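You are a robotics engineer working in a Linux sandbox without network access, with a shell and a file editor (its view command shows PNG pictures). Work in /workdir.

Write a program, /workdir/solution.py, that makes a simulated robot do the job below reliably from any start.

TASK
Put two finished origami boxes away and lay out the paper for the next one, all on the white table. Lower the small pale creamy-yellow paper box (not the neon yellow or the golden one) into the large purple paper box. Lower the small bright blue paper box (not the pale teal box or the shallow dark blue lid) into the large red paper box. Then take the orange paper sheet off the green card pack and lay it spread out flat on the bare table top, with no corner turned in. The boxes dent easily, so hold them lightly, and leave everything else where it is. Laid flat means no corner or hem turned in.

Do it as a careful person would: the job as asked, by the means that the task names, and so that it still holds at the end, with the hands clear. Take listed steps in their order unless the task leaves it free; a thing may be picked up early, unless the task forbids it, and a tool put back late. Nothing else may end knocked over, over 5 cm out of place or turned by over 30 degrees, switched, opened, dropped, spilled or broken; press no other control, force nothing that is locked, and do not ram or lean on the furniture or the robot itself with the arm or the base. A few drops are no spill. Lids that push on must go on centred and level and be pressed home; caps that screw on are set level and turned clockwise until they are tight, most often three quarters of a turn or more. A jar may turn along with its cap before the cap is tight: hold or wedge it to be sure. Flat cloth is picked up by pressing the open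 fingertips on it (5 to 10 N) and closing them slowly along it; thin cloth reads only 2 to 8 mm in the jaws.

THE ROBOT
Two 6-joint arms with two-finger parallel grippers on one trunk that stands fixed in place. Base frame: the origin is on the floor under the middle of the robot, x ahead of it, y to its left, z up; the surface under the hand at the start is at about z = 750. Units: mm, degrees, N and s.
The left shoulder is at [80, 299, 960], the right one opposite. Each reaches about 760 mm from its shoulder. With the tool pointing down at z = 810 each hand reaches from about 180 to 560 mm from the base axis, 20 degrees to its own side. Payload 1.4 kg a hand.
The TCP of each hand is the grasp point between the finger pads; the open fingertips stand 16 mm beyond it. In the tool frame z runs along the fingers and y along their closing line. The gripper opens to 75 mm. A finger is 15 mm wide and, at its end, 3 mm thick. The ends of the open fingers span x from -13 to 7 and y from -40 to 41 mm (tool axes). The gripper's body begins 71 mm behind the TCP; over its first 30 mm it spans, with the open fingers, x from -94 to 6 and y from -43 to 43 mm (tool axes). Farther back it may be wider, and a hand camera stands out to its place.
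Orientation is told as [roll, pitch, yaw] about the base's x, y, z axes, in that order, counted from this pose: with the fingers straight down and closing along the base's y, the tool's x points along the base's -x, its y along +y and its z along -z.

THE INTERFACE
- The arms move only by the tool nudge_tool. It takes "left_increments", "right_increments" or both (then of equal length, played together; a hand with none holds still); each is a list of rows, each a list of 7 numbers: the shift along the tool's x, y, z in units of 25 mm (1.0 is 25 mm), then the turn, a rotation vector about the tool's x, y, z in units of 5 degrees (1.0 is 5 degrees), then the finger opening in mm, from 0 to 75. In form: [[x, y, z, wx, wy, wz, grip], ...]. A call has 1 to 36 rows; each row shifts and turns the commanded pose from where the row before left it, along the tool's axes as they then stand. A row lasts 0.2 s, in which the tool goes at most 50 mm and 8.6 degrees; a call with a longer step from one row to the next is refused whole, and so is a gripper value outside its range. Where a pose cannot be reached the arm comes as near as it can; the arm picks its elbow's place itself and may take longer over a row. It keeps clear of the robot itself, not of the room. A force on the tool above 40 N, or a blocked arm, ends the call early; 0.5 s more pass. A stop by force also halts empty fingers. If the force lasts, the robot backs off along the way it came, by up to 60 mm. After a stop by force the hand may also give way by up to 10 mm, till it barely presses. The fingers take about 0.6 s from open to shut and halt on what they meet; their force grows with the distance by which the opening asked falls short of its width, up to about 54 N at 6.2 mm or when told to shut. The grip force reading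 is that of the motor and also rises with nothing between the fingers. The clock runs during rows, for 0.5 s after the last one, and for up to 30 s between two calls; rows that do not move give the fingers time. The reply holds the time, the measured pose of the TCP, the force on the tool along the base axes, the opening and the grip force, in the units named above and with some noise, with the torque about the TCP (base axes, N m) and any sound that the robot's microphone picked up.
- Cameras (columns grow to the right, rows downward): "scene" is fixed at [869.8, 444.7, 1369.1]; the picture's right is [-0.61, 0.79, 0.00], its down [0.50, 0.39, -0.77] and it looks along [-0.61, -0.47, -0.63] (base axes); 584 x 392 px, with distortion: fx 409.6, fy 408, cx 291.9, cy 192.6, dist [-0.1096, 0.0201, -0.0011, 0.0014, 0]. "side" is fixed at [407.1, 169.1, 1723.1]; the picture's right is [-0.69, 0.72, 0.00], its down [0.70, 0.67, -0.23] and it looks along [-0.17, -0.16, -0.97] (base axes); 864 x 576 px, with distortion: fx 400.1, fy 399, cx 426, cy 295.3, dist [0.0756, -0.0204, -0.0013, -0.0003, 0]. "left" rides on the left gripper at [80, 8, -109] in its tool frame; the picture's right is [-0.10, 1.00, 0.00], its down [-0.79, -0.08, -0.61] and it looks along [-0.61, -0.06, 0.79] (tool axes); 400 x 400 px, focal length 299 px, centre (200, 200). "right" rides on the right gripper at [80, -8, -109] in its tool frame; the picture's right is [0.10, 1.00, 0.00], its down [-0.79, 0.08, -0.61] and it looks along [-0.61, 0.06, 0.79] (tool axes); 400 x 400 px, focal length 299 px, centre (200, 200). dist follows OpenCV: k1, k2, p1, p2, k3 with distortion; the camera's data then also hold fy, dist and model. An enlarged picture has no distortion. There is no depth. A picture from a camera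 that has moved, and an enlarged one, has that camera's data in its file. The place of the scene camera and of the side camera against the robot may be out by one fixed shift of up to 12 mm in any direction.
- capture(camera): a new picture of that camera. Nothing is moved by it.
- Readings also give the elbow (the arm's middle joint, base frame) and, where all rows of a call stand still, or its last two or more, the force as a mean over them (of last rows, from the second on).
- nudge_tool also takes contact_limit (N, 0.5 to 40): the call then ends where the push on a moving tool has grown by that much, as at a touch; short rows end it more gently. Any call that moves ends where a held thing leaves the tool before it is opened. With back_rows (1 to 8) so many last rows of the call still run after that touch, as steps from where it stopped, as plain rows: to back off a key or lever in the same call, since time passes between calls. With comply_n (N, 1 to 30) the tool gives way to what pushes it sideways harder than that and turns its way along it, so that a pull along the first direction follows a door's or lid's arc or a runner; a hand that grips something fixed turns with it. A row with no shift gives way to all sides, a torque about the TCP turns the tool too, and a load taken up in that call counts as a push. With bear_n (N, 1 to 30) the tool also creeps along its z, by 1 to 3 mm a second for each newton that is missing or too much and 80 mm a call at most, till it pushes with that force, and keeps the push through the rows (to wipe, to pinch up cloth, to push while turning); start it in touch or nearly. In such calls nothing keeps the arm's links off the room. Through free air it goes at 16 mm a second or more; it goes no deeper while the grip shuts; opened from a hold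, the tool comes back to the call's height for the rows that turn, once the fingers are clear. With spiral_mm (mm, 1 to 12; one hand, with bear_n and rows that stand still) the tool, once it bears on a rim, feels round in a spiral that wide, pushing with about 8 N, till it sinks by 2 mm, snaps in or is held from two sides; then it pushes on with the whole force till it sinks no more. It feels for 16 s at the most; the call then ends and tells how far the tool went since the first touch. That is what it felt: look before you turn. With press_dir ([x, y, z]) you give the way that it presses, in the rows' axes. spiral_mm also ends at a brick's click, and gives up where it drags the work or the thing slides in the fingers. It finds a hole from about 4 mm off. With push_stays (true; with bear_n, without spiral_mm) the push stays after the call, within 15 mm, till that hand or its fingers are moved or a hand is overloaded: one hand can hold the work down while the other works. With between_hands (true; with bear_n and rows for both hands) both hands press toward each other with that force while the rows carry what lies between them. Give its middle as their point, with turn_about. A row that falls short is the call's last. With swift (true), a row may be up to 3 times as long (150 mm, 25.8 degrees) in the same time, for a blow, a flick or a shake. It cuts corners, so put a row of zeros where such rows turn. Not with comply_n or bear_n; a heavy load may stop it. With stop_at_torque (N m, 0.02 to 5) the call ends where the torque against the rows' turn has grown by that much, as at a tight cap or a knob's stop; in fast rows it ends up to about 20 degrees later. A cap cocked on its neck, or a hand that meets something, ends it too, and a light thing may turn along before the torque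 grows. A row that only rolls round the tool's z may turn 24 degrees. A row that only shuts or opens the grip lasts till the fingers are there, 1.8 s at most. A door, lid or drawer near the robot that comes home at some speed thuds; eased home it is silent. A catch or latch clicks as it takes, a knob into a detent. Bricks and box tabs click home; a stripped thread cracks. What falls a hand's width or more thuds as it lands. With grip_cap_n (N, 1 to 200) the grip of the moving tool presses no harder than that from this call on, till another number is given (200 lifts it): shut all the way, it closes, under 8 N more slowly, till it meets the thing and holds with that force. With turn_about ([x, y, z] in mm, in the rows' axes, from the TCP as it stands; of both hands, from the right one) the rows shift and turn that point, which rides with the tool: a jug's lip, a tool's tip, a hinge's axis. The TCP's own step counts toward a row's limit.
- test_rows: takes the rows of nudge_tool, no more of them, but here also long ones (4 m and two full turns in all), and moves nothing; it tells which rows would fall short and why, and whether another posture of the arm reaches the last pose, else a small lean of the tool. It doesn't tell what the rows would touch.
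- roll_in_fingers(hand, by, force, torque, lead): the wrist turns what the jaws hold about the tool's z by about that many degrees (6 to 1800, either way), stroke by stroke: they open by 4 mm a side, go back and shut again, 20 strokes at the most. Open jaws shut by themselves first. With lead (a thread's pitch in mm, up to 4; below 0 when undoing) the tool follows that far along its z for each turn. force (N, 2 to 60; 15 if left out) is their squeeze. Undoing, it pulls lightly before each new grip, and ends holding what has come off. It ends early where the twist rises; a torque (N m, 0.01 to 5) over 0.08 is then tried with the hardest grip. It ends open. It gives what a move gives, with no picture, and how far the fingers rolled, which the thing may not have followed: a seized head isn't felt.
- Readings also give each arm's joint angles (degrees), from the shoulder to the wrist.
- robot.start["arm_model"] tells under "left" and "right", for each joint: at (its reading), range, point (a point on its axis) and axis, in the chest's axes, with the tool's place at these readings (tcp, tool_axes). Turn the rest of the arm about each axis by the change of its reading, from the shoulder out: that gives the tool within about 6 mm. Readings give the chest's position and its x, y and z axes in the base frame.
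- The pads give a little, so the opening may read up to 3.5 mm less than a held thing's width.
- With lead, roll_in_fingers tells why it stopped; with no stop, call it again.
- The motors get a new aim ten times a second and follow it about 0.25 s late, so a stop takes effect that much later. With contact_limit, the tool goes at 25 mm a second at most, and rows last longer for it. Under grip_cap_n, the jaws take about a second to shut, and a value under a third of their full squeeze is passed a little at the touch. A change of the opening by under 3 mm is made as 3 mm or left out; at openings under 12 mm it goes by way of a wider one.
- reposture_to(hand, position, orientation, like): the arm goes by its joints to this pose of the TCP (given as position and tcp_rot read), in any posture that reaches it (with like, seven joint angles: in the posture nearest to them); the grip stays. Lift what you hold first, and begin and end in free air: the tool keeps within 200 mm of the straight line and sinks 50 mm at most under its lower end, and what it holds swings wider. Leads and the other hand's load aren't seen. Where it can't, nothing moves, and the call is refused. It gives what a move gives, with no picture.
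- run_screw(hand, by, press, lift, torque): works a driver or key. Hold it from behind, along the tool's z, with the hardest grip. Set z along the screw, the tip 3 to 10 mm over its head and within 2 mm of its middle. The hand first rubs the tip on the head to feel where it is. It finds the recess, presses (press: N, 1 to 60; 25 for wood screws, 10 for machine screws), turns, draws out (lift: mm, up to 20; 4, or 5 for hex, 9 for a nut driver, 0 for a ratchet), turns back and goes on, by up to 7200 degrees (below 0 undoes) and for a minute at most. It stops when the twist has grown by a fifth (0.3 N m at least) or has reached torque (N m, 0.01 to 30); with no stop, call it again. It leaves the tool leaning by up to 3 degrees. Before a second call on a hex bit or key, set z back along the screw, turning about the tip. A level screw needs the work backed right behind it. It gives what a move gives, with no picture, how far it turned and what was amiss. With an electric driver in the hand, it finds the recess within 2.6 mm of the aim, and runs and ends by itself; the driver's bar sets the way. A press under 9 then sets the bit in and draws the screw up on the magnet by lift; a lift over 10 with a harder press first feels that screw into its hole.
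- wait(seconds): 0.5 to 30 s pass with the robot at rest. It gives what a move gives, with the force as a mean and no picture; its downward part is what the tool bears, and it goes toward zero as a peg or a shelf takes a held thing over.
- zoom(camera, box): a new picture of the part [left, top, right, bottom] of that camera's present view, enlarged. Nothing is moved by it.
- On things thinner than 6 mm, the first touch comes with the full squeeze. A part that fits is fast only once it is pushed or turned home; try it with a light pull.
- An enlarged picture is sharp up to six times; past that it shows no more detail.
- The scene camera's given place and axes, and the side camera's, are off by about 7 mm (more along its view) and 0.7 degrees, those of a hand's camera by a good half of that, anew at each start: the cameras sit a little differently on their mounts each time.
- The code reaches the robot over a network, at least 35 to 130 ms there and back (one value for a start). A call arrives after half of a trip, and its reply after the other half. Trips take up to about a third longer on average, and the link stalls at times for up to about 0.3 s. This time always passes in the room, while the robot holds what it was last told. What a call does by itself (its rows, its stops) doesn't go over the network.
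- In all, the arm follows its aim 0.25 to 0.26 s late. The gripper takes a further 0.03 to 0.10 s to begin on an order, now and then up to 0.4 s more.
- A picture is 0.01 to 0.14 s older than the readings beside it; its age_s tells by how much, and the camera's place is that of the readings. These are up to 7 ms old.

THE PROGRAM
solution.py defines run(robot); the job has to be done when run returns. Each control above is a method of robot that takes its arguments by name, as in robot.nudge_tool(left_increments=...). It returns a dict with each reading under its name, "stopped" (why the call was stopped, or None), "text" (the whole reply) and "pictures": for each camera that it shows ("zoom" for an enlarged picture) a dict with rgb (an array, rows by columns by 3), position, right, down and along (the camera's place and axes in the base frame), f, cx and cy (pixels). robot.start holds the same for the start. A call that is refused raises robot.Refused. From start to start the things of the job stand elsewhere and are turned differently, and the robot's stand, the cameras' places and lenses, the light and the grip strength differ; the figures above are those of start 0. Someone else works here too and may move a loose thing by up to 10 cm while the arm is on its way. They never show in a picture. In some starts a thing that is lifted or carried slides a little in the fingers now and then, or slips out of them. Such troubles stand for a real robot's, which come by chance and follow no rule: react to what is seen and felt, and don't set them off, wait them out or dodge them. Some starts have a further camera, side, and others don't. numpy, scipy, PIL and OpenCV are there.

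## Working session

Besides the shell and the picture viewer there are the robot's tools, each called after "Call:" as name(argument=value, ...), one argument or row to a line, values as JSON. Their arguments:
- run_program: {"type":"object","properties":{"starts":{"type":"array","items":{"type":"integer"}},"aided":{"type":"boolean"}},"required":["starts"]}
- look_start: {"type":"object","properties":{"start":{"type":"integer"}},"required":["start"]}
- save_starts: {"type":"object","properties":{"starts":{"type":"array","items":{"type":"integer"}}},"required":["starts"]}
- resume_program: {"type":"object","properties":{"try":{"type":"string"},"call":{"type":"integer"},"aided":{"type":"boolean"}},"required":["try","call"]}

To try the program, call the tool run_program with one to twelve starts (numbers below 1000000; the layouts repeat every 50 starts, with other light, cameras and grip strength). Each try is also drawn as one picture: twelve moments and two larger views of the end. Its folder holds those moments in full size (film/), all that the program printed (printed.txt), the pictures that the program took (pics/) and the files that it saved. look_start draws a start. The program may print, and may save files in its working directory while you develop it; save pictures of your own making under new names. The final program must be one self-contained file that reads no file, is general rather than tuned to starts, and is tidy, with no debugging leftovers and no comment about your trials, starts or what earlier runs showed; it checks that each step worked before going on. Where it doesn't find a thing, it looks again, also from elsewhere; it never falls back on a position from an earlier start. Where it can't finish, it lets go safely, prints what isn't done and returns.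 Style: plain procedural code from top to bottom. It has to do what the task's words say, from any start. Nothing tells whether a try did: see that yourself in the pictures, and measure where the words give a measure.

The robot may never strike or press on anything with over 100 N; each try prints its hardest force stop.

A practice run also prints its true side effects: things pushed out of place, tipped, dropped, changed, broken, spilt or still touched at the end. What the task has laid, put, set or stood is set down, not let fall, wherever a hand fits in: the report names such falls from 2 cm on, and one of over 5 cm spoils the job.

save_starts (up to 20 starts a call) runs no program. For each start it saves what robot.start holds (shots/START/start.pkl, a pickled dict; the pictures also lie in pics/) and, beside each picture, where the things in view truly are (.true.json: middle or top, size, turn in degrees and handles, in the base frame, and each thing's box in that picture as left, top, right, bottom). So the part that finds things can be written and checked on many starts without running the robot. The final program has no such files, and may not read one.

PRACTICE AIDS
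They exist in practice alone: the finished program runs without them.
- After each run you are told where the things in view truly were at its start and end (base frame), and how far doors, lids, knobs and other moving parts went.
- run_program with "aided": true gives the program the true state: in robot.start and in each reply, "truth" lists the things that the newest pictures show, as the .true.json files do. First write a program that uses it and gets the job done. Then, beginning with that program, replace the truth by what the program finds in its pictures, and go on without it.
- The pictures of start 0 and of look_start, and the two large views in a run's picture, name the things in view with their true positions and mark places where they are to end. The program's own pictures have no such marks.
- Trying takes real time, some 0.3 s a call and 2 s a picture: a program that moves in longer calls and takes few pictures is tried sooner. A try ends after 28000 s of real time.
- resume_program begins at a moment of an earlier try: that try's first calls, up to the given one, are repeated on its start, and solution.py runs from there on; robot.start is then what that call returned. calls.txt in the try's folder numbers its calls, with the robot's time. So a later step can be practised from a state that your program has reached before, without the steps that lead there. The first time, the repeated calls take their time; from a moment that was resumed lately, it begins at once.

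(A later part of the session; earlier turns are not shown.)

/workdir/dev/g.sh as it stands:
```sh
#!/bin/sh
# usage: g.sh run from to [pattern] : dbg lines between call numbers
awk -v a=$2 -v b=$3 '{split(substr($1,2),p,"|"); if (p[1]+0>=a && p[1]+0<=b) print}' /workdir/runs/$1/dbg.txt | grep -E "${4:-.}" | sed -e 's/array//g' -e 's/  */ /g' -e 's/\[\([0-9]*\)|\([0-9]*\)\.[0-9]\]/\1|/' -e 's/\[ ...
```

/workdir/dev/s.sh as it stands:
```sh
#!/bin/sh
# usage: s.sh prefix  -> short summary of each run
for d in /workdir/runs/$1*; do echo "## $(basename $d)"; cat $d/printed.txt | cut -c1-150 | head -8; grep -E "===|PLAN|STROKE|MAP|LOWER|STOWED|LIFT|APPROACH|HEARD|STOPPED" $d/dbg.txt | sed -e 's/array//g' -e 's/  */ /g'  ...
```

```bash
cd /workdir && cat src/a_head.py src/b_arm.py
```

```text
"""Put two origami boxes into larger ones and lay a paper sheet on the bare table.

A small box is carried by a light pinch on one wall, since a grip across it would
dent it. The sheet is slid off its pack under the fingertips, since a pinch would
crease it. Things are found by colour and placed by fitting their outlines.

Lengths are in mm and angles in degrees, in the base frame. The pose of a thing is
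"at" (the middle of its underside) and "axes"; that of a hand is the point between
its fingertips and the tool's axes. A heading is a turn about the vertical, and a
lean swings the fingers forward about their closing line.
"""
import itertools

import cv2
import numpy as np
from scipy import ndimage
from scipy.spatial.transform import Rotation

HANDS = ("left", "right")
UP = np.array([0.0, 0.0, 1.0])
TABLE = 750.0

# The things: length, width, height; hue, its tolerance, least and most saturation.
SIZE = {"pale yellow": (53.5, 53.5, 26), "blue": (54.2, 54.2, 26),
        "purple": (74, 74, 36), "red": (74, 74, 36),
        "sheet": (150, 150, 0), "pack": (212, 150, 13)}
COLOUR = {"pale yellow": (56, 11, 0.30, 0.86), "blue": (197, 13, 0.45, 1.0),
          "purple": (264, 18, 0.25, 0.85), "red": (1, 12, 0.40, 1.0),
          "sheet": (27, 9, 0.45, 0.92), "pack": (97, 14, 0.20, 1.0)}
SMALL, LARGE = ("pale yellow", "blue"), ("purple", "red")
BOXES = SMALL + LARGE
CORNERS = np.array(list(itertools.product((-0.5, 0.5), (-0.5, 0.5), (0, 1))))

# The robot: its hand in tool axes from the fingertips, and the beam under its arms.
DOWN = np.diag([-1.0, 1.0, -1.0])
TIP = np.array([-3.0, 0.0, 16.0])
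CAMERA = np.array([83.0, 0.0, -125.0])
CAMERA_RADIUS = 18
HULL = np.array([*itertools.product((-91, -40, 13), (-49, 0, 49), (-75, -115)),
                 *itertools.product((-10, 10), (-22, 22), (0, -40))], float)
BEAM = np.array([[-80.0, -430.0, 800.0], [160.0, 430.0, 860.0]])
ARM_FOOT_RADIUS = 42
ROWS = 36

# Where the left hand looks for what the fixed cameras miss: x, y and heading.
LOOKOUTS = ((400, 60, -25), (480, 300, 0), (380, 540, 35), (300, 100, -80), (300, 520, 100))

# Finger openings, and how the boxes are handled.
OPEN, STRADDLE, PRESSING, LET_GO = 75, 26, 16, 6.5
PINCHES = [2.3, 2.0, 1.8, 1.8] + 24 * [1.5]
PINCH_DEPTH = 15
CARRY_HEIGHT = TABLE + 66
TRAVEL_HEIGHT = TABLE + 110
LEANS = (0, 6, 12, 18, 24, 28, 32, 36, 40, 44)

# The push of pressing fingertips in N, and the places on the sheet where they may press.
PUSH = 2
PRESS_CELLS = list(itertools.product((-6, -5, -3, 0, 3, 5, 6), repeat=2))

# Headings and leans of the pressing hand; leaning back, it reaches closer to the beam.
PRESS_POSES = [(heading, 0) for heading in range(-135, 180, 45)] + [(-30, -25), (0, -25), (30, -25)]

# The side of a cell in maps of the table, and of a step in planning the sheet's way.
CELL, STRIDE = 4.5, 9


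# ---------------------------------------------------------------- geometry

def turn(axis, angle):
    return Rotation.from_euler(axis, angle, degrees=True).as_matrix()


def spin(vector):
    return Rotation.from_rotvec(vector, degrees=True).as_matrix()


def spin_between(first, second):
    """The rotation vector, in the first axes, that turns them into the second."""
    return Rotation.from_matrix(first.T @ second).as_rotvec(degrees=True)


def wrap(angle):
    return (angle + 180) % 360 - 180


def bearing(vector):
    return np.degrees(np.arctan2(vector[1], vector[0]))


def heading_of(axes):
    return bearing(axes[:, 1]) - 90


def apart(first, second):
    """The level distance between two points."""
    return np.hypot(first[0] - second[0], first[1] - second[1])


def pointing(heading, lean=0):
    return turn("z", heading) @ turn("y", -lean) @ DOWN


def facing(axes, heading):
    """The axes of a square thing, relabelled by quarter turns to face the heading."""
    return axes @ turn("z", 90 * round(wrap(heading - heading_of(axes)) / 90))


def corners(name, at, axes):
    return at + (CORNERS * SIZE[name]) @ axes.T


def gap_to(thing, points):
    """The level distance of points from the outline of a thing; below 0 inside it."""
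    local = (points - thing["at"])[..., :2] @ turn("z", heading_of(thing["axes"]))[:2, :2]
    excess = np.abs(local) - np.array(SIZE[thing["name"]][:2]) / 2
    return np.linalg.norm(np.maximum(excess, 0), axis=-1) + np.minimum(excess.max(-1), 0)


def lattice(at, heading, cell, count):
    """A level square grid of points, with so many cells to each side of its middle."""
    steps = np.arange(-count, count + 1) * cell
    return at + np.stack(np.broadcast_arrays(steps[:, None], steps, 0), -1) @ turn("z", heading).T


def ramp(value, soft, hard):
    """A cost that is 0 up to the soft limit, 1 at the hard one and infinite past it."""
    share = np.maximum((value - soft) / (hard - soft), 0)
    return np.where(share > 1, np.inf, share ** 2)


# ---------------------------------------------------------------- arms

def read_arm(start, hand):
    """The link lengths and offsets of an arm, from the robot's own model of it."""
    model = start["arm_model"][hand]
    point = np.array(model["point"]) + start["chest position"]
    axis, angle = np.array(model["axis"]), model["at"]
    tool_axes = np.array(model["tool_axes"]).T
    tip = np.array(model["tcp"]) + start["chest position"] + tool_axes @ TIP
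    wrist = point[5] + axis[5] * ((point[6] - point[5]) @ axis[5])
    forearm = point[4] - point[3]
    slope = np.degrees(np.arctan2(forearm @ np.cross(axis[1], UP), forearm[2]))
    return {"foot": np.array([*point[0][:2], point[1][2]]),
            "shoulder": apart(point[0], point[1]),
            "upper": np.linalg.norm(point[3] - point[1]),
            "fore": np.linalg.norm(forearm),
            "last": np.linalg.norm(wrist - point[4]),
            "kink": slope - angle[1] - angle[3],
            "wrist": tool_axes.T @ (wrist - tip)}


def room_to_body(arm, tips, axes):
    """The least gap between the hand and the robot's beam or the arm's own foot."""
    points = tips[:, None] + np.vstack([HULL, CAMERA]) @ axes.T
    to_beam = np.linalg.norm(points - np.clip(points, *BEAM), axis=2)
    to_foot = np.linalg.norm((points - arm["foot"])[..., :2], axis=2) - ARM_FOOT_RADIUS
    gaps = np.minimum(to_beam, to_foot)
    gaps[:, -1] -= CAMERA_RADIUS
    return gaps.min(1)


def posture(arm, tips, axes):
    """The joint angles for fingertip poses: the arm's bearing, elbow, wrist nod and roll."""
    wrist = np.atleast_2d(tips) + axes @ arm["wrist"] - arm["foot"]
    radius = np.hypot(wrist[:, 0], wrist[:, 1])
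    outward = wrist * [1, 1, 0] / radius[:, None]
    pitch = np.arctan2(outward @ axes[:, 2], axes[2, 2]) % (2 * np.pi)
    ahead = radius - arm["shoulder"] - arm["last"] * np.sin(pitch)
    above = wrist[:, 2] - arm["last"] * np.cos(pitch)
    upper, fore = arm["upper"], arm["fore"]
    cosine = (ahead ** 2 + above ** 2 - upper ** 2 - fore ** 2) / (2 * upper * fore)
    elbow = np.arccos(np.clip(cosine, -1, 1))
    dip = np.arctan2(upper * np.sin(elbow), fore + upper * np.cos(elbow))
    nod = pitch - np.arctan2(ahead, above) - dip + np.radians(arm["kink"])
    hinge = np.outer(np.sin(pitch), UP) - np.cos(pitch)[:, None] * outward
    roll = np.arctan2(np.cross(hinge, axes[:, 2]) @ axes[:, 0], -hinge @ axes[:, 0])
    return np.degrees([np.arctan2(outward[:, 1], outward[:, 0]), elbow, nod, roll])


def strain(arm, tips, axes, reserve=6):
    """How near fingertip poses come to the arm's limits; infinite beyond them."""
    swing, elbow, nod, roll = np.abs(posture(arm, tips, axes))
    return (ramp(elbow, 52, 13 + 1.5 * reserve) + ramp(elbow, 136, 148)
            + ramp(nod, 70, 87 - reserve / 2) + ramp(roll, 85, 116 - reserve)
            + ramp(swing, 107, 134)
            + 2 * ramp(room_to_body(arm, np.atleast_2d(tips), axes), 35, 6 + reserve))


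def tool(bot, hand):
    """The fingertip point and the tool's axes as they are read."""
    reading = bot["reading"]
    axes = turn("xyz", reading[hand + "_tcp_rot"]) @ DOWN
    return np.array(reading[hand + "_position"]) + axes @ TIP, axes


def way(arm, start, goal, shares):
    """Poses along a straight line, turning the way round that the wrist can follow."""
    headings, rests = [], []
    for tip, axes in (start, goal):
        outward = posture(arm, tip, axes)[0, 0]
        headings.append(outward + wrap(heading_of(axes) - outward))
        rests.append(turn("z", -headings[-1]) @ axes)
    rest = spin_between(*rests)
    return [(start[0] + share * (goal[0] - start[0]),
             turn("z", np.interp(share, (0, 1), headings)) @ rests[0] @ spin(share * rest))
            for share in shares]


def paced_way(arm, start, goal, step):
    """A pose for each row, eased in and out, and slower where the elbow has far to go.

    The soft arm swings far off its line when a joint starts or stops abruptly.
    """
    shares = np.linspace(0, 1, 25)
    poses = way(arm, start, goal, shares)
    efforts = [max(np.linalg.norm(second[0] - first[0]) / step,
                   np.linalg.norm(spin_between(first[1], second[1])) / 7,
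                   np.abs(posture(arm, *second) - posture(arm, *first))[:2].max() * 6 / step, 1e-6)
               for first, second in zip(poses, poses[1:])]
    total = np.cumsum([0] + efforts)
    count = int(1.6 * total[-1]) + 2
    calls = -(-count // ROWS)
    times = np.linspace(0, calls, 1 + (count if calls == 1 else calls * ROWS))
    eased = (times // 1 + np.sin(times % 1 * np.pi / 2) ** 2) / calls
    return way(arm, start, goal, np.interp(eased * total[-1], total, shares))


def play(bot, hand, rows, **options):
    """Run rows on one hand; False if the robot cut them short."""
    for first in range(0, len(rows), ROWS):
        increments = {hand + "_increments": rows[first:first + ROWS]}
        try:
            bot["reading"] = bot["robot"].nudge_tool(**increments, **options)
            trouble = bot["reading"]["stopped"]
        except bot["robot"].Refused as refusal:
            trouble = f"refused ({refusal})"
        if trouble:
            print(f"The {hand} hand: {trouble}")
            return False
    return True


def glide(bot, hand, tip, axes, step=35, **options):
    """Command the difference between the pose that is read and the one wanted."""
    poses = paced_way(bot["arm"][hand], tool(bot, hand), (tip, axes), step)
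    rows = []
    for (tip0, axes0), (tip1, axes1) in zip(poses, poses[1:]):
        shift = axes0.T @ (tip1 - axes1 @ TIP - tip0 + axes0 @ TIP)
        rows.append([*(shift / 25).tolist(), *(spin_between(axes0, axes1) / 5).tolist(),
                     bot["grip"][hand]])
    return play(bot, hand, rows, **options)


def move(bot, hand, tip, axes, within=6.0, step=35):
    """Glide to a pose, and again while joint friction leaves the hand short of it."""
    for _ in range(4):
        if not glide(bot, hand, tip, axes, step):
            return False
        if np.linalg.norm(tool(bot, hand)[0] - tip) < within:
            break
    return True


def rise(bot, hand, height, step=20):
    """Lift the hand, drawing it in where the arm would be stretched too far."""
    arm = bot["arm"][hand]
    for _ in range(3):
        tip, axes = tool(bot, hand)
        if tip[2] > height - 6:
            return True
        inward = (arm["foot"] - tip) * [1, 1, 0] / apart(arm["foot"], tip)
        for share in np.linspace(0, 0.6, 7):
            goal = tip + (height - tip[2]) * (UP + share * inward)
            if posture(arm, goal, axes)[1, 0] > 40:
                break
        if move(bot, hand, goal, axes, step=step):
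            return True
        step /= 2
    return False


def travel(bot, hand, tip, axes, height=TRAVEL_HEIGHT):
    """Go up to a safe height, across, and down to the pose."""
    arm, (here, turned) = bot["arm"][hand], tool(bot, hand)
    for level in (height, height + 40, height + 80):
        first, last = (np.array([p[0], p[1], max(p[2], level)]) for p in (here, tip))
        poses = way(arm, (first, turned), (last, axes), np.linspace(0, 1, 25))
        if min(room_to_body(arm, p[None], a)[0] for p, a in poses) > 8:
            break
    return (rise(bot, hand, level)
            and (last[2] == tip[2] or glide(bot, hand, last, axes))
            and move(bot, hand, tip, axes))


def set_fingers(bot, hand, opening, **options):
    bot["grip"][hand] = float(opening)
    play(bot, hand, [[0.0] * 6 + [float(opening)]], **options)


def park(bot, hand, outward=0):
    """Bring the hand high up beside its shoulder, out of the way."""
    side = 1 if hand == "left" else -1
    tip = np.array([260.0 + outward, side * 440.0, TABLE + 290])
    if np.linalg.norm(tool(bot, hand)[0] - tip) > 20:
        travel(bot, hand, tip, pointing(side * 20, 12))


def go_to(bot, hand, tip, axes, opening):
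    """Travel to a pose with an empty hand, once the other one is parked."""
    park(bot, HANDS[hand == "left"])
    rise(bot, hand, min(tip[2], TRAVEL_HEIGHT))
    bot["grip"][hand] = float(opening)
    near = apart(tool(bot, hand)[0], tip) < 60
    return travel(bot, hand, tip, axes, min(tip[2], TRAVEL_HEIGHT) if near else TRAVEL_HEIGHT)


def light_push(axes):
    """The options with which a hand keeps bearing lightly straight down."""
    return {"bear_n": PUSH, "press_dir": (-axes[2]).tolist()}


def touch_down(bot, hand, point, axes):
    """Let the fingertips sink from above a point until they bear on something."""
    if not (go_to(bot, hand, point + UP * 45, axes, PRESSING)
            and move(bot, hand, point + UP * 17, axes, 3, step=10)):
        return False
    for _ in range(5):
        height = tool(bot, hand)[0][2]
        if not play(bot, hand, [[0.0] * 6 + [float(PRESSING)]] * 10, **light_push(axes)):
            return False
        if tool(bot, hand)[0][2] > height - 1.5:
            return True
    return False
```

```bash
cd /workdir && cat src/e_plan.py src/f_box.py src/z_run.py
```

```text
# ---------------------------------------------------------------- planning for the boxes

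def top_of(thing):
    return corners(thing["name"], thing["at"], thing["axes"])[:, 2].max()


def pose_cost(bot, hand, tip, axes, reserve=6):
    """The arm's strain at a pose, plus the nearness of its camera to what is under it."""
    camera = tip + axes @ CAMERA
    floor = max([TABLE + 13] + [top_of(thing) for thing in bot["things"].values()
                                if gap_to(thing, camera) < CAMERA_RADIUS + 20])
    return float(strain(bot["arm"][hand], tip, axes, reserve)[0]
                 + ramp(camera[2] - CAMERA_RADIUS - floor, 20, 2 + reserve))


def pinch_pose(box, grasp):
    """The pose in which the fingers straddle one wall of a box."""
    frame = facing(box["axes"], grasp["heading"])
    _, width, height = SIZE[box["name"]]
    ahead = PINCH_DEPTH * np.tan(np.radians(grasp["lean"])) / 2
    tip = box["at"] + frame @ [ahead, grasp["side"] * (width / 2 - 0.5), height - PINCH_DEPTH]
    across, along = frame[:, 1], pointing(heading_of(frame), grasp["lean"])[:, 2]
    along = along - across * (across @ along)
    along /= np.linalg.norm(along)
    return tip, np.array([np.cross(across, along), across, along]).T


def hold_of(box, tip, axes):
    """The pose of a box in tool axes, from the fingertips."""
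    return {"name": box["name"], "at": axes.T @ (box["at"] - tip),
            "axes": axes.T @ facing(box["axes"], heading_of(axes))}


def seat_pose(bot, hand, hold, seat, headings, reserve=6):
    """The cheapest pose that stands the held box on a seat: cost, fingertips, axes.

    The box sits a little off centre to leave room for the outer finger, and may be
    pitched by a few degrees where the arm cannot reach otherwise.
    """
    best = (np.inf, None, None)
    for heading, pitch in itertools.product(headings, (0, -4, 4, -8, 8)):
        penalty = (pitch / 4) ** 2
        if penalty < best[0]:
            frame = facing(seat["axes"], heading) @ turn("y", pitch)
            axes = frame @ hold["axes"].T
            raised = 3.5 + 27 * np.sin(np.radians(abs(pitch)))
            at = seat["at"] + frame[:, 1] * 1.5 * np.sign(hold["at"][1]) + UP * raised
            tip = at - axes @ hold["at"]
            cost = penalty + max(pose_cost(bot, hand, tip + UP * lift, axes, reserve)
                                 for lift in (0, 55))
            if cost < best[0]:
                best = (cost, tip, axes)
    return best


def quarters(thing):
    return [heading_of(thing["axes"]) + 90 * k for k in range(4)]


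def crowded(bot, box, grasp):
    """Whether another box stands where the outer finger of a pinch would come down."""
    tip, axes = pinch_pose(box, grasp)
    outer = tip + grasp["side"] * axes[:, 1] * (STRADDLE / 2 + 3)
    return any(gap_to(thing, outer) < 10 and top_of(thing) > tip[2] - 4
               for thing in bot["things"].values() if thing["name"] != box["name"])


def grasps(bot, box):
    """Every way of pinching the box that an arm can reach, the cheapest first."""
    found = []
    for hand, heading, side, lean in itertools.product(HANDS, quarters(box), (-1, 1), LEANS):
        grasp = {"hand": hand, "heading": heading, "side": side, "lean": lean}
        tip, axes = pinch_pose(box, grasp)
        cost = (pose_cost(bot, hand, tip, axes) + pose_cost(bot, hand, tip + UP * 50, axes) / 2
                + (lean / 50) ** 2)
        if np.isfinite(cost) and not crowded(bot, box, grasp):
            found.append(dict(grasp, cost=cost, hold=hold_of(box, tip, axes)))
    return sorted(found, key=lambda grasp: grasp["cost"])


def best_grasp(bot, choices, seat):
    """The cheapest of the grasps with which the box can also be seated: cost, grasp."""
    best = (np.inf, None)
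    for grasp in choices:
        if grasp["cost"] < best[0]:
            seating = seat_pose(bot, grasp["hand"], grasp["hold"], seat, quarters(seat))[0]
            cost = grasp["cost"] + seating
            if cost < best[0]:
                best = (cost, grasp)
    return best


def plan_halfway(bot, choices, name, seat, pictures):
    """One of the grasps and a bare spot to stand the box on: cost, grasp, spot.

    The cost is over 20 if no second grasp could seat the box from there.
    """
    points = lattice(np.array([420.0, 0.0, TABLE]), 0, CELL, 150)
    room = ndimage.distance_transform_edt(table_map(pictures, points)[0]) * CELL
    places = [(place, free) for place, free
              in zip(points[::10, ::10].reshape(-1, 3), room[::10, ::10].ravel())
              if free > 55 and 240 < place[0] < 580 and abs(place[1]) < 600]
    places.sort(key=lambda entry: apart(entry[0], seat["at"]) / 5 - min(entry[1], 85))
    best = (np.inf, None, None)
    for (place, free), angle in itertools.product(places[:14], (0, 30, 60)):
        spot = {"name": name, "at": place, "axes": turn("z", angle)}
        cost, grasp = best_grasp(bot, choices, spot)
        cost += (max(85 - free, 0) / 30) ** 2
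        if cost < best[0]:
            cost += min(best_grasp(bot, grasps(bot, spot), seat)[0], 20)
            if cost < best[0]:
                best = (cost, grasp, spot)
    return best


def plan_move(bot, box, seat, pictures):
    """A grasp and where to go with it: the seat or a spot halfway; Nones if neither."""
    choices = grasps(bot, box)
    grasp = best_grasp(bot, choices, seat)[1]
    if grasp:
        return grasp, seat
    cost, grasp, spot = plan_halfway(bot, choices, box["name"], seat, pictures)
    return (grasp, spot) if cost < 20 else (None, None)


# ---------------------------------------------------------------- handling the boxes

def others(name):
    return [other for other in BOXES if other != name]


def held_box(bot, hand, hold):
    tip, axes = tool(bot, hand)
    return {"name": hold["name"], "at": tip + axes @ hold["at"], "axes": axes @ hold["axes"]}


def check_hold(bot, hand, hold, picture, behind=()):
    """How the box now sits in the fingers, or None if it is not in them."""
    name, box, (tip, axes) = hold["name"], held_box(bot, hand, hold), tool(bot, hand)
    signs = evidence(picture, name, behind)
    fit = refine(picture, signs, name, box["at"], box["axes"], (4, 2, 4, 2, 4, 2))
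    if fit["match"] < 0.92:
        slides = ((0, 0, 0), (0, 0, -8), (9, 0, 0), (-9, 0, 0))
        for pitch, slide in itertools.product((0, -20, 20), slides):
            swing = box["axes"] @ turn("y", pitch) @ box["axes"].T
            at = tip + swing @ (box["at"] - tip) + box["axes"] @ slide
            other = refine(picture, signs, name, at, swing @ box["axes"], (8, 2, 8, 3, 12, 3))
            if other["match"] > fit["match"] + 0.015:
                fit = other
    along, across, up = np.abs(fit["axes"].T @ (tip - fit["at"]))
    _, width, height = SIZE[name]
    pinched = along < width / 2 + 6 and abs(across - width / 2) < 7 and up < height + 3
    if pinched and fit["match"] > 0.8 and fit["seen"] > 0.15:
        return hold_of(fit, tip, axes)
    return hold if rate(picture, signs, name, box["at"], box["axes"])["seen"] > 0.7 else None


def pinch(bot, hand):
    """Close on a wall by ever smaller openings, until it is held with a few newtons.

    Walls differ in thickness and the fingers do not stop exactly. The grip cap is the last
    resort, as it is passed on so thin a thing.
    """
    for opening in PINCHES:
        set_fingers(bot, hand, opening)
        if 1.8 < bot["reading"][hand + "_grip_force"] < 12:
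            return
        set_fingers(bot, hand, LET_GO)
    set_fingers(bot, hand, 0, grip_cap_n=2)


def withdraw(bot, hand):
    """Let go and draw the fingers straight up."""
    set_fingers(bot, hand, LET_GO)
    rise(bot, hand, tool(bot, hand)[0][2] + 50, step=8)
    set_fingers(bot, hand, STRADDLE)


def approach(bot, box, grasp):
    """Bring the open fingers astride the wall in steps, looking after each.

    Returns the box as last seen (None if lost) and whether the fingers got there.
    """
    hand, name = grasp["hand"], box["name"]
    tip, axes = pinch_pose(box, grasp)
    planned = pose_cost(bot, hand, tip, axes)
    if not go_to(bot, hand, tip - axes[:, 2] * 60 + UP * 45, axes, STRADDLE):
        return None, False
    for back, lift in ((25, 25), (8, 17), (0, 0), (0, 0)):
        seen = follow(look(bot, hand), box, behind=others(name))
        if seen is None:
            return None, False
        moved, box = apart(seen["at"], box["at"]), seen
        bot["things"][name] = box
        tip, axes = pinch_pose(box, grasp)
        if back > 20:
            unfit = moved > 45 or pose_cost(bot, hand, tip, axes) > planned + 0.3
        else:
            unfit = moved > 12 or np.isinf(pose_cost(bot, hand, tip, axes, 0))
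        twist = np.linalg.norm(spin_between(tool(bot, hand)[1], axes))
        if unfit or twist > 25 or crowded(bot, box, grasp):
            return box, False
        aim = tip - axes[:, 2] * back + UP * lift
        miss = facing(box["axes"], grasp["heading"]).T @ (tool(bot, hand)[0] - aim)
        if (np.abs(miss) > (6, 2.5, 3)).any() and not move(bot, hand, aim, axes, 2.5, step=10):
            return None, False
    return box, True


def lift(bot, box, grasp):
    """Pinch the wall between the fingers and lift the box; how it is held, or None."""
    hand = grasp["hand"]
    hold = hold_of(box, *tool(bot, hand))
    hold["at"][1] = -grasp["side"] * (SIZE[box["name"]][1] / 2 - 0.5)
    pinch(bot, hand)
    del bot["things"][box["name"]]
    rise(bot, hand, tool(bot, hand)[0][2] + max(CARRY_HEIGHT - box["at"][2], 25), step=10)
    return check_hold(bot, hand, hold, look(bot, hand))


def line_up(bot, hand, hold, seat):
    """Carry the held box to just above its seat, steering by the hand's camera.

    The seat is a large box, or a bare spot named after the held box. Returns how the box
    is held (None if it has slipped out) and the seat as last seen (None if not reached).
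    """
    boxed = seat["name"] != hold["name"]
    _, tip, axes = seat_pose(bot, hand, hold, seat, quarters(seat), reserve=0)
    if tip is None:
        return hold, None
    hover = tip + UP * (CARRY_HEIGHT - TABLE) - axes[:, 2] * [50, 50, 0]
    going = travel(bot, hand, hover, axes, hover[2] - 6)
    for step, height in enumerate([50] + 5 * [43] + [None]):
        picture = look(bot, hand)
        hold = check_hold(bot, hand, hold, picture)
        if hold is None or not going:
            return hold, None
        if boxed:
            seen = follow(picture, seat, behind=others(seat["name"]))
            bot["things"][seat["name"]] = seen or seat
            if seen is None or apart(seen["at"], seat["at"]) > (15 if step else 45):
                return hold, None
            seat = seen
        _, tip, axes = seat_pose(bot, hand, hold, seat, [heading_of(axes)], reserve=0)
        if tip is None:
            return hold, None
        here, turned = tool(bot, hand)
        true = apart(here, tip) < 3 and np.linalg.norm(spin_between(turned, axes)) < 4
        if height is None or (step > 1 and true):
            return hold, seat
        going = move(bot, hand, tip + UP * height, axes, 2.0, step=8)


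def set_down(bot, hand, hold, seat):
    """Lower the box from just above its seat, with a look on the way.

    If it may have slipped, the fingers end higher, so as not to press on its rim.
    """
    heading = heading_of(tool(bot, hand)[1])
    _, tip, axes = seat_pose(bot, hand, hold, seat, [heading], reserve=0)
    going = move(bot, hand, tip + UP * 20, axes, 2.0, step=8)
    hold = check_hold(bot, hand, hold, look(bot, hand), behind=LARGE)
    if hold:
        cost, *pose = seat_pose(bot, hand, hold, seat, [heading], reserve=0)
        tip, axes = pose if np.isfinite(cost) else (tip, axes)
    move(bot, hand, tip + UP * (0 if going and hold else 12), axes, 2.0, step=8)


def deliver(bot, hand, hold, goal, origin, seat, pictures):
    """Stand the held box on its goal, or else on a bare spot or where it was, and let go."""
    for attempt in range(7):
        hold, reached = line_up(bot, hand, hold, goal)
        if hold is None:
            print(f"The {origin['name']} box is no longer in the fingers.")
            break
        if reached:
            set_down(bot, hand, hold, reached)
            break
        if goal["name"] == seat["name"] and attempt < 3:
            goal = bot["things"][seat["name"]]
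            if attempt == 1:
                views = [look(bot, camera) for camera in bot["lens"]]
                goal = best_of(views, seat["name"]) or goal
        elif attempt < 5:
            grasp = {"hand": hand, "hold": hold, "cost": 0}
            goal = plan_halfway(bot, [grasp], hold["name"], seat, pictures)[2] or origin
        else:
            goal = origin
    withdraw(bot, hand)


def contents(picture, name, seat):
    """What a picture tells of a small box in a large one; None if it does not show that.

    Returns the share of the mouth that has its colour, and how far the picture speaks
    for its standing flat in there (below 0: against). Its outer walls take on the large
    box's tint, and a tilt hardly shows from above.
    """
    seat = follow(picture, seat, behind=others(seat["name"]))
    if seat is None or seat["seen"] < 0.25:
        return None
    rim = corners(seat["name"], seat["at"], seat["axes"])[1::2]
    mouth = polygon(picture["hue"].shape, project(picture, rim))
    signs = evidence(picture, name)
    signs[(grow(~mouth, 2) | ~coloured(picture, seat["name"])) & (signs < 0)] = 0
    starts = [seat["at"] + seat["axes"] @ (x, y, 1) for x in (-5, 5) for y in (-5, 5)]
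    fits = [refine(picture, signs, name, at, seat["axes"], (4, 4, 1, 1, 1, 10)) for at in starts]
    match = max(min(fit["match"], 5 * fit["seen"]) for fit in fits)
    sight = picture["position"] - seat["at"]
    slant = np.linalg.norm(sight[:2]) / np.linalg.norm(sight)
    return (signs[mouth] > 0).mean(), max(match - 0.93, -0.1) * slant


def look_inside(bot, name, seat):
    """Whether a small box is in the large one, and stands flat; from more places if in doubt."""
    share, verdict = 0, 0
    for pictures in close_views(bot, seat["at"] + UP * 20, 110):
        reports = [report for picture in pictures if (report := contents(picture, name, seat))]
        share = max([share] + [report[0] for report in reports])
        verdict += sum(report[1] for report in reports)
        if reports and (share < 0.05 or verdict > 0.02):
            break
    return share > 0.15, verdict > 0


def tap_down(bot, seat):
    """Touch the middle of the large box, so that a box that leans in it slides flat."""
    poses = [(max(pose_cost(bot, hand, seat["at"] + UP * height, pointing(heading, lean))
                  for height in (12, 110)) + (lean / 30) ** 2, hand, heading, lean)
             for hand, heading, lean in itertools.product(HANDS, quarters(seat), LEANS)]
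    cost, hand, heading, lean = min(poses)
    axes = pointing(heading, lean)
    hover = seat["at"] + UP * 75 - axes[:, 2] * 25
    if np.isfinite(cost) and go_to(bot, hand, hover, axes, PRESSING):
        seat = follow(look(bot, hand), seat, behind=others(seat["name"]))
        if seat:
            touch_down(bot, hand, seat["at"] + UP * 50, axes)
        rise(bot, hand, TRAVEL_HEIGHT, step=8)


def stow(bot, name, large):
    """Put a small box into a large one; True once it is seen standing in it."""
    seat, taps = None, 0
    for attempt in range(12):
        pictures = overview(bot)
        seen, box = bot["things"].get(large), bot["things"].get(name)
        unmoved = seat and seen and apart(seen["at"], seat["at"]) < 50
        seat = seen if unmoved else find(bot, large, pictures)
        if seat is None:
            print(f"The {large} box is nowhere to be seen.")
            return False
        if attempt or merit(box) < 0.6 or gap_to(seat, box["at"]) < 45:
            inside, flat = look_inside(bot, name, seat)
            if inside and (flat or taps == 2):
                return flat
            if inside:
                tap_down(bot, seat)
                taps += 1
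                continue
        box = find(bot, name, pictures)
        if box is None:
            print(f"The {name} box is nowhere to be seen.")
            return False
        bot["things"].update({name: box, large: seat})
        for _ in range(4):
            grasp, goal = plan_move(bot, box, seat, pictures)
            if grasp is None:
                print(f"No arm can bring the {name} box to the {large} one.")
                return False
            box, astride = approach(bot, box, grasp)
            if astride or box is None:
                break
        if astride:
            hold = lift(bot, box, grasp)
            if hold:
                deliver(bot, grasp["hand"], hold, goal, box, seat, pictures)
            else:
                print(f"The {name} box did not come up with the fingers.")
                withdraw(bot, grasp["hand"])
    return False


# ---------------------------------------------------------------- the job

def wake(robot):
    """Everything that the program keeps track of."""
    start = robot.start
    return {"robot": robot, "reading": start, "reading_at_start": start, "things": {},
            "arm": {hand: read_arm(start, hand) for hand in HANDS},
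            "grip": {hand: float(min(start[hand + "_grip_width"], OPEN)) for hand in HANDS},
            "mount": {hand: np.zeros(3) for hand in HANDS},
            "lens": {camera: develop(picture) for camera, picture in start["pictures"].items()
                     if camera not in HANDS}}


def run(robot):
    bot = wake(robot)
    calibrate_hands(bot)
    for name, large in zip(SMALL, LARGE):
        if not stow(bot, name, large):
            print(f"Not done: the {name} box is not in the {large} box.")
    if not lay_sheet(bot):
        print("Not done: the orange sheet does not lie flat on the bare table.")
    for hand in HANDS:
        park(bot, hand)
```

```bash
cd /workdir && sh dev/s.sh 044_start2105 60; ls runs/044_start2105; grep -n -i -E "stop|force" runs/044_start2105/calls.txt | head -20
```

```text
## 044_start2105
The left hand: stopped in row 13 (left hand): the held thing left the tool; the commanded pose is now the measured one
The left hand: stopped in row 33 (left hand): the force on the tool passed its limit at 40 N (the readings are from after the stop); the commanded pos
The right hand: stopped in row 7 (right hand): the held thing left the tool; the commanded pose is now the measured one
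4|9 PLAN pale yellow right h -22 side -1 lean 28 cost 0.32 ('pale yellow', ([ 420., -180., 750.]));18|49 APPROACH True True;26|59 LIFT ok;35|70 LOWER True held;52|90 STOWED False False ;52|90 PLAN pale yellow left h -61 side 1 lean 44 cost 0.99 ('purple', ([659.7, 20.9, 746.6]));65|112 APPROACH True True;71|125 LIFT ok;72|129 move l [637.8 48.5 831. ] err [-30.7 -40.1 16.4] [ 6.2 -1.7 3.6] STOPPED stopped in row 13 (left hand):;73|129 LOWER False held;77|139 move l [684.4 22.8 840.4] err [-12.4 7.4 -37.2] [-1. 4.7 1.5] STOPPED stopped in row 33 (left hand): th;78|139 LOWER False held;94|155 LOWER True held;109|176 STOWED True True ;109|176 === STOW pale yellow True;111|176 PLAN blue right h -19 side -1 lean 24 cost 0.23 ('red', ([455.4, -29.5, 739.5]));126|196 APPROACH True True;128|200 move r [ 595.9 -298.2 825.3] err [ -3.6 1.1 -47.5] [-0. 0.9 -0.1] STOPPED stopped in row 7 (right hand;131|205 LIFT ok;139|215 LOWER True held;157|239 STOWED True True ;157|239 === STOW blue True;162|246 MAP room -75.0 best 46.5;162|246 STROKE ('right', -90, 0, ([ 231.1, -382.3, 762.5]), ([ 347.1, -315.6, 762.5]), 15, 97);165|257 STROKE ('right', -90, 0, ([ 226.3, -393.8, 762.9]), ([ 321.7, -309.5, 762.9]), 15, 97);185|294 MAP room -61.5 best 46.5;185|294 STROKE ('right', 90, 0, ([ 363.3, -216.2, 755.8]), ([ 545.8, -183. , 755.8]), 21, 45);188|306 STROKE ('right', 90, 0, ([ 360.3, -227.9, 758. ]), ([ 542.8, -194.7, 758. ]), 21, 44);208|353 === INSPECT (np.True_, np.True_) ;208|353 === SHEET True;
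calls.txt
dbg.txt
film
film.png
log.pkl
pics
printed.txt
solution.py
```

```bash
cd /workdir && sh dev/g.sh 044_start2105 60 110 . 230; sed -n 60,100p runs/044_start2105/calls.txt | cut -c1-200
```

```text
61| move l [427.3 -194.2 801.1] err [0.6 -1.4 0.3] [-0.1 -0.3 0.] 
62| follow #17 py [403. -205.4 767.3] yaw 32 up [-0.2 5.3] m 0.96 s 0.98 
64| move l [429.1 -196.7 777.6] err [0.7 -0.1 -0.2] [-0.2 -0. -0.] 
65| follow #18 py [404.1 -202.3 766.8] yaw 32 up [-0.2 5.7] m 0.96 s 0.91 
65| APPROACH True True
66| fingers 2.3 2.7 1.2
67| fingers 6.5 7.4 0.1
68| fingers 2.0 2.3 5.3
70| move l [430.5 -198.2 827.4] err [0.8 -1.2 1.8] [0.1 -0.2 0.1] 
71| hold #19 tip in box [10.9 25.4 9.7] pitch 38 F 5.2 py [403.8 -205.9 821.3] yaw 33 up [1.9 8.6] m 0.95 s 0.88 
71| LIFT ok
72| move l [637.8 48.5 831.] err [-30.7 -40.1 16.4] [6.2 -1.7 3.6] STOPPED stopped in row 13 (left hand): the held thing left the tool; the commanded pose is now the measured one
73| hold #20 tip in box [17.7 25.3 12.3] pitch 37 F 4.8 py [584.6 -11.7 833.4] yaw -19 up [-9.4 6.7] m 0.97 s 0.92 
73| LOWER False held
75| move l [644.8 45.9 834.6] err [0.9 0.2 0.4] [-0.2 -0.4 -0.1] 
76| hold #21 tip in box [18. 25.2 12.7] pitch 37 F 4.1 py [624.8 24.7 820.] yaw -12 up [-7.8 1.9] m 0.96 s 0.93 
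76| follow #21 purple [665.8 0.4 769.] yaw -8 up [-2.8 4.9] m 0.97 s 0.58 
77| move l [684.4 22.8 840.4] err [-12.4 7.4 -37.2] [-1. 4.7 1.5] STOPPED stopped in row 33 (left hand): the force on the tool passed its limit at 40 N (the readings are from after the stop); the commanded pose is now the measured
78| hold #22 tip in box [19.3 24.3 16.8] pitch 43 F 5.2 py [650. 7.5 787.6] yaw -7 up [-0.6 3.4] m 0.97 s 0.95 
78| LOWER False held
82| move l [654.5 38. 835.1] err [-0.1 1. -0.1] [0. -0.1 -0.1] 
83| move l [655.3 37.2 841.1] err [-1.3 0.4 -4.9] [0.2 0.7 -0.2] 
84| hold #25 tip in box [18. 24.9 16.6] pitch 54 F 4.0 py [631.4 16.2 820.6] yaw -9 up [3.1 -0.8] m 0.94 s 0.96 
84| follow #25 purple [659.4 -4.2 771.] yaw -11 up [-2.7 5.3] m 0.98 s 0.86 
88| move l [680.6 17. 840.2] err [0.7 -0.7 0.5] [0.1 -0. -0.1] 
89| hold #26 tip in box [17.7 25. 17.] pitch 55 F 4.4 py [660.1 -6.8 825.1] yaw -10 up [-1.9 5.3] m 0.96 s 0.96 
89| follow #26 purple [657.5 -0.8 768.8] yaw -11 up [-4.2 5.9] m 0.99 s 0.74 
93| move l [679.2 20.6 832.4] err [-0.1 -0.3 -2.3] [0.1 0.1 -0.] 
94| hold #27 tip in box [18.1 24.7 16.4] pitch 54 F 5.0 py [656.8 -2.1 815.7] yaw -11 up [-0.4 5.6] m 0.96 s 0.96 
94| follow #27 purple [658.4 -0.8 768.9] yaw -11 up [-4.5 6.8] m 0.99 s 0.90 
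94| LOWER True held
96| move l [680.4 20.2 808.8] err [0. 0.8 -1.] [-0.1 0. 0.2] 
97| hold #28 tip in box [19.1 25. 16.5] pitch 53 F 3.9 py [657.3 -1.5 792.9] yaw -11 up [-1.4 6.1] m 0.97 s 0.66 
99| move l [681.5 20.3 788.9] err [-0.4 0.7 -1.3] [0.2 -0.1 0.] 
100| fingers 6.5 5.9 0.0
102| move l [682.1 20.6 839.] err [0.1 -0.2 0.2] [-0. 0.2 0.] 
103| fingers 26 25.7 0.0
104| move l [680.3 21.4 860.] err [1. -0.1 0.9] [0. -0.5 -0.1] 
105| move l [260. 440. 1040.] err [-2.7 0.2 4.6] [0.3 -0.5 -0.4] 
109| follow #32 purple [669.3 12.3 744.9] yaw -12 up [-0.9 0.2] m 0.96 s 0.45 
109| INSIDE 0.51 0.019
109| follow #32 purple [656. 20.7 746.8] yaw -13 up [0.3 0.2] m 0.96 s 0.47 
109| INSIDE 0.51 0.024
109| STOWED True True 
109| === STOW py True
60 108.8 s nudge_tool
61 109.8 s nudge_tool
62 109.9 s capture
63 111.5 s nudge_tool
64 112.5 s nudge_tool
65 112.6 s capture
66 118.2 s nudge_tool
67 119.5 s nudge_tool
68 121.4 s nudge_tool
69 123.8 s nudge_tool
70 125.4 s nudge_tool
71 125.4 s capture
72 129.1 s nudge_tool
73 129.1 s capture
74 131.0 s nudge_tool
75 132.0 s nudge_tool
76 132.1 s capture
77 139.5 s nudge_tool
78 139.5 s capture
79 139.7 s capture
80 139.8 s capture
81 142.4 s nudge_tool
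82 143.4 s nudge_tool
83 145.2 s nudge_tool
84 145.3 s capture
85 147.6 s nudge_tool
86 149.2 s nudge_tool
87 150.2 s nudge_tool
88 151.2 s nudge_tool
89 151.2 s capture
90 152.5 s nudge_tool
91 153.5 s nudge_tool
92 154.5 s nudge_tool
93 155.5 s nudge_tool
94 155.5 s capture
95 157.4 s nudge_tool
96 158.6 s nudge_tool
97 158.7 s capture
98 160.3 s nudge_tool
99 161.3 s nudge_tool
100 162.1 s nudge_tool
```

```bash
cd /workdir && cat dev/dbg.py | head -80; python3 - <<'E'
import pickle
L=pickle.load(open('runs/044_start2105/log.pkl','rb'))
print(type(L), len(L))
e=L[0] if isinstance(L,list) else L
print(e.keys() if hasattr(e,'keys') else [type(x) for x in e])
E
```

```text
# ================= development only =================
import pickle, time
np.set_printoptions(precision=1, suppress=True, linewidth=220)
DBG = {"truth": {}, "log": [], "verbose": False}
TRUE_NAMES = {'pale yellow':'pale yellow paper box','blue':'blue paper box','purple':'purple large paper box','red':'red large paper box','sheet':'orange paper sheet','pack':'sealed card pack'}
class Spy:
    def __init__(s, r): s.r = r; s.start = r.start; s.Refused = r.Refused; s.n = 0
    def __getattr__(s, k):
        f = getattr(s.r, k)
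        def g(**kw):
            o = f(**kw); s.n += 1; DBG['n'] = s.n
            for t in o.get('truth', []): DBG['truth'][t['name']] = t
            DBG['fresh'] = [t['name'] for t in o.get('truth', [])]
            if o.get('heard'): dlog('HEARD', o['heard'])
            for key in o:
                if 'out of reach' in key: dlog('REACH', key, o[key])
            DBG['t'] = o.get('time_s', DBG.get('t'))
            return o
        return g
DLINES = []
def tilt_of(axes): return np.degrees(np.arccos(np.clip(axes[2, 2], -1, 1)))
def dlog(*a): DLINES.append('[%s|%s] ' % (DBG.get('n'), DBG.get('t')) + ' '.join(str(x) for x in a))
def dtrue(n):
    t = DBG['truth'].get(TRUE_NAMES[n])
    if not t: return ''
    if n == 'sheet': return 'TRUE %s top %s open %s yaw %.0f' % (t['centre'], t['top_z'], t['lies_open'], (bearing(np.subtract(t['own_corners'][1], t['own_corners'][0])) + 45) % 90 - 45)
    return 'TRUE %s yaw %d tilt %s z %s' % (t['centre'][:2], (t['yaw'] + 45) % 90 - 45, t['tilt'], t['foot_top_z'])
def dthing(t):
    if t is None: return 'None'
    return '%s %s yaw %.0f up %s m %.2f s %.2f %s' % (t['name'], t['at'], (heading_of(t['axes']) + 45) % 90 - 45, np.degrees(t['axes'][:2, 2]), t.get('match', 0), t.get('seen', 0), dtrue(t['name']))
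def dwrap(name, after):
    if name not in globals(): return
    f = globals()[name]
    def g(*a, **k):
        o = f(*a, **k); after(o, *a, **k); return o
    globals()[name] = g
def d_look(o, bot, cam, part=None):
    DBG['log'].append(dict(cam=cam, n=DBG['n'], pic={k: v for k, v in o.items() if k not in ('even', 'hue', 'saturation', 'value')}, fits=[], truth=dict(DBG['truth']), tool={h: tool(bot, h) for h in HANDS}, reading={k: v for k, v in bot['reading'].items() if k not in ('pictures', 'truth', 'arm_model')}))
    o['entry'] = DBG['log'][-1]
def d_fit(pic, t):
    if t is not None and 'entry' in pic: pic['entry']['fits'].append({k: np.copy(v) if isinstance(v, np.ndarray) else v for k, v in t.items()})
dwrap('look', d_look)
dwrap('locate', lambda o, pic, *a, **k: d_fit(pic, o if merit(o) else None))
dwrap('follow', lambda o, pic, *a, **k: (dlog('  follow #%d' % (len(DBG['log']) - 1), dthing(o)), d_fit(pic, o)))
def d_hold(o, bot, hand, hold, pic, *a, **k):
    if o is None: return dlog('  hold None', dtrue(hold['name']))
    b = held_box(bot, hand, o); d_fit(pic, b); r = rate(pic, evidence(pic, b['name'], *a, **k), b['name'], b['at'], b['axes'])
    dlog('  hold #%d' % (len(DBG['log']) - 1), 'tip in box', b['axes'].T @ (tool(bot, hand)[0] - b['at']), 'pitch %.0f' % np.degrees(np.arcsin(o['axes'][2, 0])), 'F', bot['reading'][hand + '_grip_force'], dthing(r))
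dwrap('check_hold', d_hold)
dwrap('find', lambda o, *a: dlog('find', dthing(o)))
dwrap('move', lambda o, bot, hand, tip, axes, *a, **k: dlog('    move', hand[0], tip, 'err', tool(bot, hand)[0] - tip, spin_between(axes, tool(bot, hand)[1]), '' if o else 'STOPPED ' + str(bot['reading']['stopped'])))
dwrap('set_fingers', lambda o, bot, hand, g, **k: dlog('    fingers', g, bot['reading'][hand + '_grip_width'], bot['reading'][hand + '_grip_force']))
dwrap('plan_move', lambda o, bot, box, *a: dlog('PLAN', box['name'], o[0] and '%s h %.0f side %d lean %d cost %.2f' % (o[0]['hand'], wrap(o[0]['heading']), o[0]['side'], o[0]['lean'], o[0]['cost']), o[1] and (o[1]['name'], o[1]['at'])))
dwrap('approach', lambda o, *a: dlog('APPROACH', o[0] is not None, o[1]))
dwrap('lift', lambda o, *a: dlog('LIFT', 'ok' if o else 'FAILED'))
dwrap('plan_stroke', lambda o, bot, maps, sheet: dlog('STROKE', o and (o['hand'], round(heading_of(o['axes'])), round(tilt_of(-o['axes'])), o['points'][0], o['points'][-1], len(o['points']), int(o['cost']))))
dwrap('sight_sheet', lambda o, pic, *a: (dlog('sight #%d' % (len(DBG['log']) - 1), pic['camera'], dthing(o[0]), '|', dthing(o[1])), d_fit(pic, o[0]), d_fit(pic, o[1])))
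dwrap('surroundings', lambda o, pics, sheet, pack: (dlog('MAP room', o['room'][36, 36], 'best', o['room'].max()), DBG['log'][-1].update(map=(table_map(pics, lattice(sheet['at'] * [1, 1, 0] + UP * TABLE, 0, 3, 140)), sheet, pack))))
dwrap('glide', lambda o, bot, hand, tip, axes, *a, **k: k.get('bear_n') and dlog('    drag', tip, 'at', tool(bot, hand)[0], bot['reading'][hand + '_tcp_rot'], bot['reading'][hand + '_force']))
dwrap('look_inside', lambda o, bot, n, seat: dlog('STOWED', bool(o[0]), bool(o[1]), dtrue(n)))
dwrap('tap_down', lambda o, bot, seat: dlog('=== TAP'))
dwrap('inspect', lambda o, bot, s: dlog('=== INSPECT', o, dtrue('sheet')))
dwrap('stow', lambda o, bot, n, l: dlog('=== STOW', n, o))
dwrap('lay_sheet', lambda o, bot: dlog('=== SHEET', o))
dwrap('line_up', lambda o, *a: dlog('LOWER', o[1] is not None, 'held' if o[0] else 'SLIPPED'))
dwrap('contents', lambda o, pic, n, seat: (dlog('INSIDE', o and '%.2f %.3f' % o), pic['entry'].update(inside=(n, seat))))
dwrap('calibrate_hands', lambda o, bot: dlog('mount', bot['mount']))
_run = run
def run(robot):
    for t in robot.start.get('truth', []): DBG['truth'][t['name']] = t
    DBG['n'] = 0
    try: globals().get('dev_run', _run)(Spy(robot))
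    finally:
        pickle.dump(DBG['log'], open('log.pkl', 'wb')); open('dbg.txt', 'w').write('\n'.join(DLINES) + '\n')
<class 'list'> 65
dict_keys(['cam', 'n', 'pic', 'fits', 'truth', 'tool', 'reading'])
```

```bash
cd /workdir && python3 - <<'E'
import pickle
L=pickle.load(open('runs/044_start2105/log.pkl','rb'))
for i in range(19,29):
    e=L[i]; r=e['reading']
    print(i,e['cam'],e['n'],r['left_position'],r['left_tcp_rot'],r['left_force'],r['left_joint angles'], r.get('stopped'))
print(L[22]['reading']['text'])
E
cat runs/044_start2105/printed.txt; cat dev/v.py; ls runs/044_start2105/film
```

```text
19 left 71 [424.6, -187.9, 838.5] [-3.6, -44.5, -55.7] [4.1, -4.3, -0.7] [51.7, 53.6, 0.0, 67.7, 14.5, 83.7, -2.8] None
20 left 73 [594.0, 12.8, 855.9] [3.3, -47.8, -22.6] [0.7, -0.1, 0.5] [30.4, 49.7, 0.0, 72.7, 10.4, 99.1, 5.3] stopped in row 13 (left hand): the held thing left the tool; the commanded pose is now the measured one
21 left 76 [632.4, 48.4, 844.1] [7.9, -45.0, -19.0] [-7.7, 4.3, 0.8] [26.9, 58.5, 0.0, 57.3, 20.2, 103.4, 5.7] None
22 left 78 [658.8, 32.0, 812.6] [4.5, -44.0, -13.0] [13.4, -7.5, -0.4] [27.0, 75.2, 0.0, 30.9, 31.5, 104.1, 10.3] stopped in row 33 (left hand): the force on the tool passed its limit at 40 N (the readings are from after the stop); the commanded pose is now the measured one
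23 scene 79 [658.8, 32.0, 812.6] [4.5, -44.0, -13.0] [13.4, -7.5, -0.4] [27.0, 75.2, 0.0, 30.9, 31.5, 104.1, 10.3] stopped in row 33 (left hand): the force on the tool passed its limit at 40 N (the readings are from after the stop); the commanded pose is now the measured one
24 side 80 [658.8, 32.0, 812.6] [4.5, -44.0, -13.0] [13.4, -7.5, -0.4] [27.0, 75.2, 0.0, 30.9, 31.5, 104.1, 10.3] stopped in row 33 (left hand): the force on the tool passed its limit at 40 N (the readings are from after the stop); the commanded pose is now the measured one
25 left 84 [639.9, 39.7, 844.1] [10.2, -49.9, -19.7] [7.9, -4.0, -1.2] [28.1, 58.1, 0.0, 61.3, 12.0, 106.6, 5.6] None
26 left 89 [666.5, 19.4, 846.8] [3.0, -57.4, -15.0] [-2.9, 0.8, 0.6] [27.8, 61.6, 0.0, 58.5, 3.5, 103.7, 7.0] None
27 left 94 [664.5, 23.6, 836.6] [2.3, -55.7, -15.2] [-1.4, 0.7, 0.2] [27.1, 62.2, 0.0, 58.4, 4.5, 102.1, 6.8] None
28 left 97 [665.9, 24.4, 814.2] [2.0, -56.0, -15.3] [1.9, -1.5, 1.9] [26.9, 64.5, 0.0, 59.7, 0.6, 101.7, 6.6] None
time_s: 139.5
left_position: [658.8, 32.0, 812.6]
left_tcp_rot: [4.5, -44.0, -13.0]
left_force: [13.4, -7.5, -0.4]
left_moment: [0.02, 0.19, -0.09]
left_grip_width: 2.0
left_grip_force: 5.2
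left_joint angles: [27.0, 75.2, 0.0, 30.9, 31.5, 104.1, 10.3]
left_elbow: [305.0, 175.0, 1027.1]
right_position: [254.1, -437.2, 1058.5]
right_tcp_rot: [0.2, -13.1, -20.1]
right_force: [0.5, 1.0, -0.2]
right_moment: [0.0, 0.01, -0.02]
right_grip_width: 26.1
right_grip_force: 0.0
right_joint angles: [-35.1, -7.1, 0.0, 92.2, 82.2, 86.5, -14.6]
right_elbow: [49.9, -293.1, 1221.9]
left joints allow a turn about the tool's z of: [130.0, -110.0]
chest position: [0.1, 0.2, 960.1]
chest axes: [[1.0, 0.0, 0.0], [0.0, 1.0, 0.0], [0.0, 0.0, 1.0]]
stops so far: 1, the hardest at 40 N
stopped in row 33 (left hand): the force on the tool passed its limit at 40 N (the readings are from after the stop); the commanded pose is now the measured one
The left hand: stopped in row 13 (left hand): the held thing left the tool; the commanded pose is now the measured one
The left hand: stopped in row 33 (left hand): the force on the tool passed its limit at 40 N (the readings are from after the stop); the commanded pose is now the measured one
The right hand: stopped in row 7 (right hand): the held thing left the tool; the commanded pose is now the measured one
import sys; sys.path.insert(0,'/workdir/dev')
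from load import *
def rundir(a): return sorted(glob.glob('/workdir/runs/*'))[-int(a)] if len(a)<3 else sorted(glob.glob('/workdir/runs/'+a+'*'))[0]
def entries(a): return pickle.load(open(rundir(a)+'/log.pkl','rb'))
def repic(e):
    p=develop(e['pic']); p['fixed']=e['pic']['fixed']; return p
if __name__=='__main__':
    L=entries(sys.argv[1]); cols,w=map(int,sys.argv[2:4])
    idx=eval('list(range(len(L)))'+sys.argv[4]) if len(sys.argv)>4 and ':' in sys.argv[4] else eval(sys.argv[4]) if len(sys.argv)>4 else range(len(L))
    raw=len(sys.argv)>5
    save('/workdir/dev/c.png',mont([draw(L[i]['pic'],[] if raw else L[i]['fits'],1 if w<=420 else 1.5) for i in idx],cols,w,w,['%d %s'%(i,L[i]['cam']) for i in idx]))
00_0s.png
01_42s.png
02_65s.png
03_91s.png
04_112s.png
05_139s.png
06_165s.png
07_187s.png
08_233s.png
09_263s.png
10_312s.png
11_354s.png
```

```bash
cd /workdir && python3 dev/v.py 044_start2105 3 400 "[19,20,21,22,25,26]"
```

```text
(no output)
```

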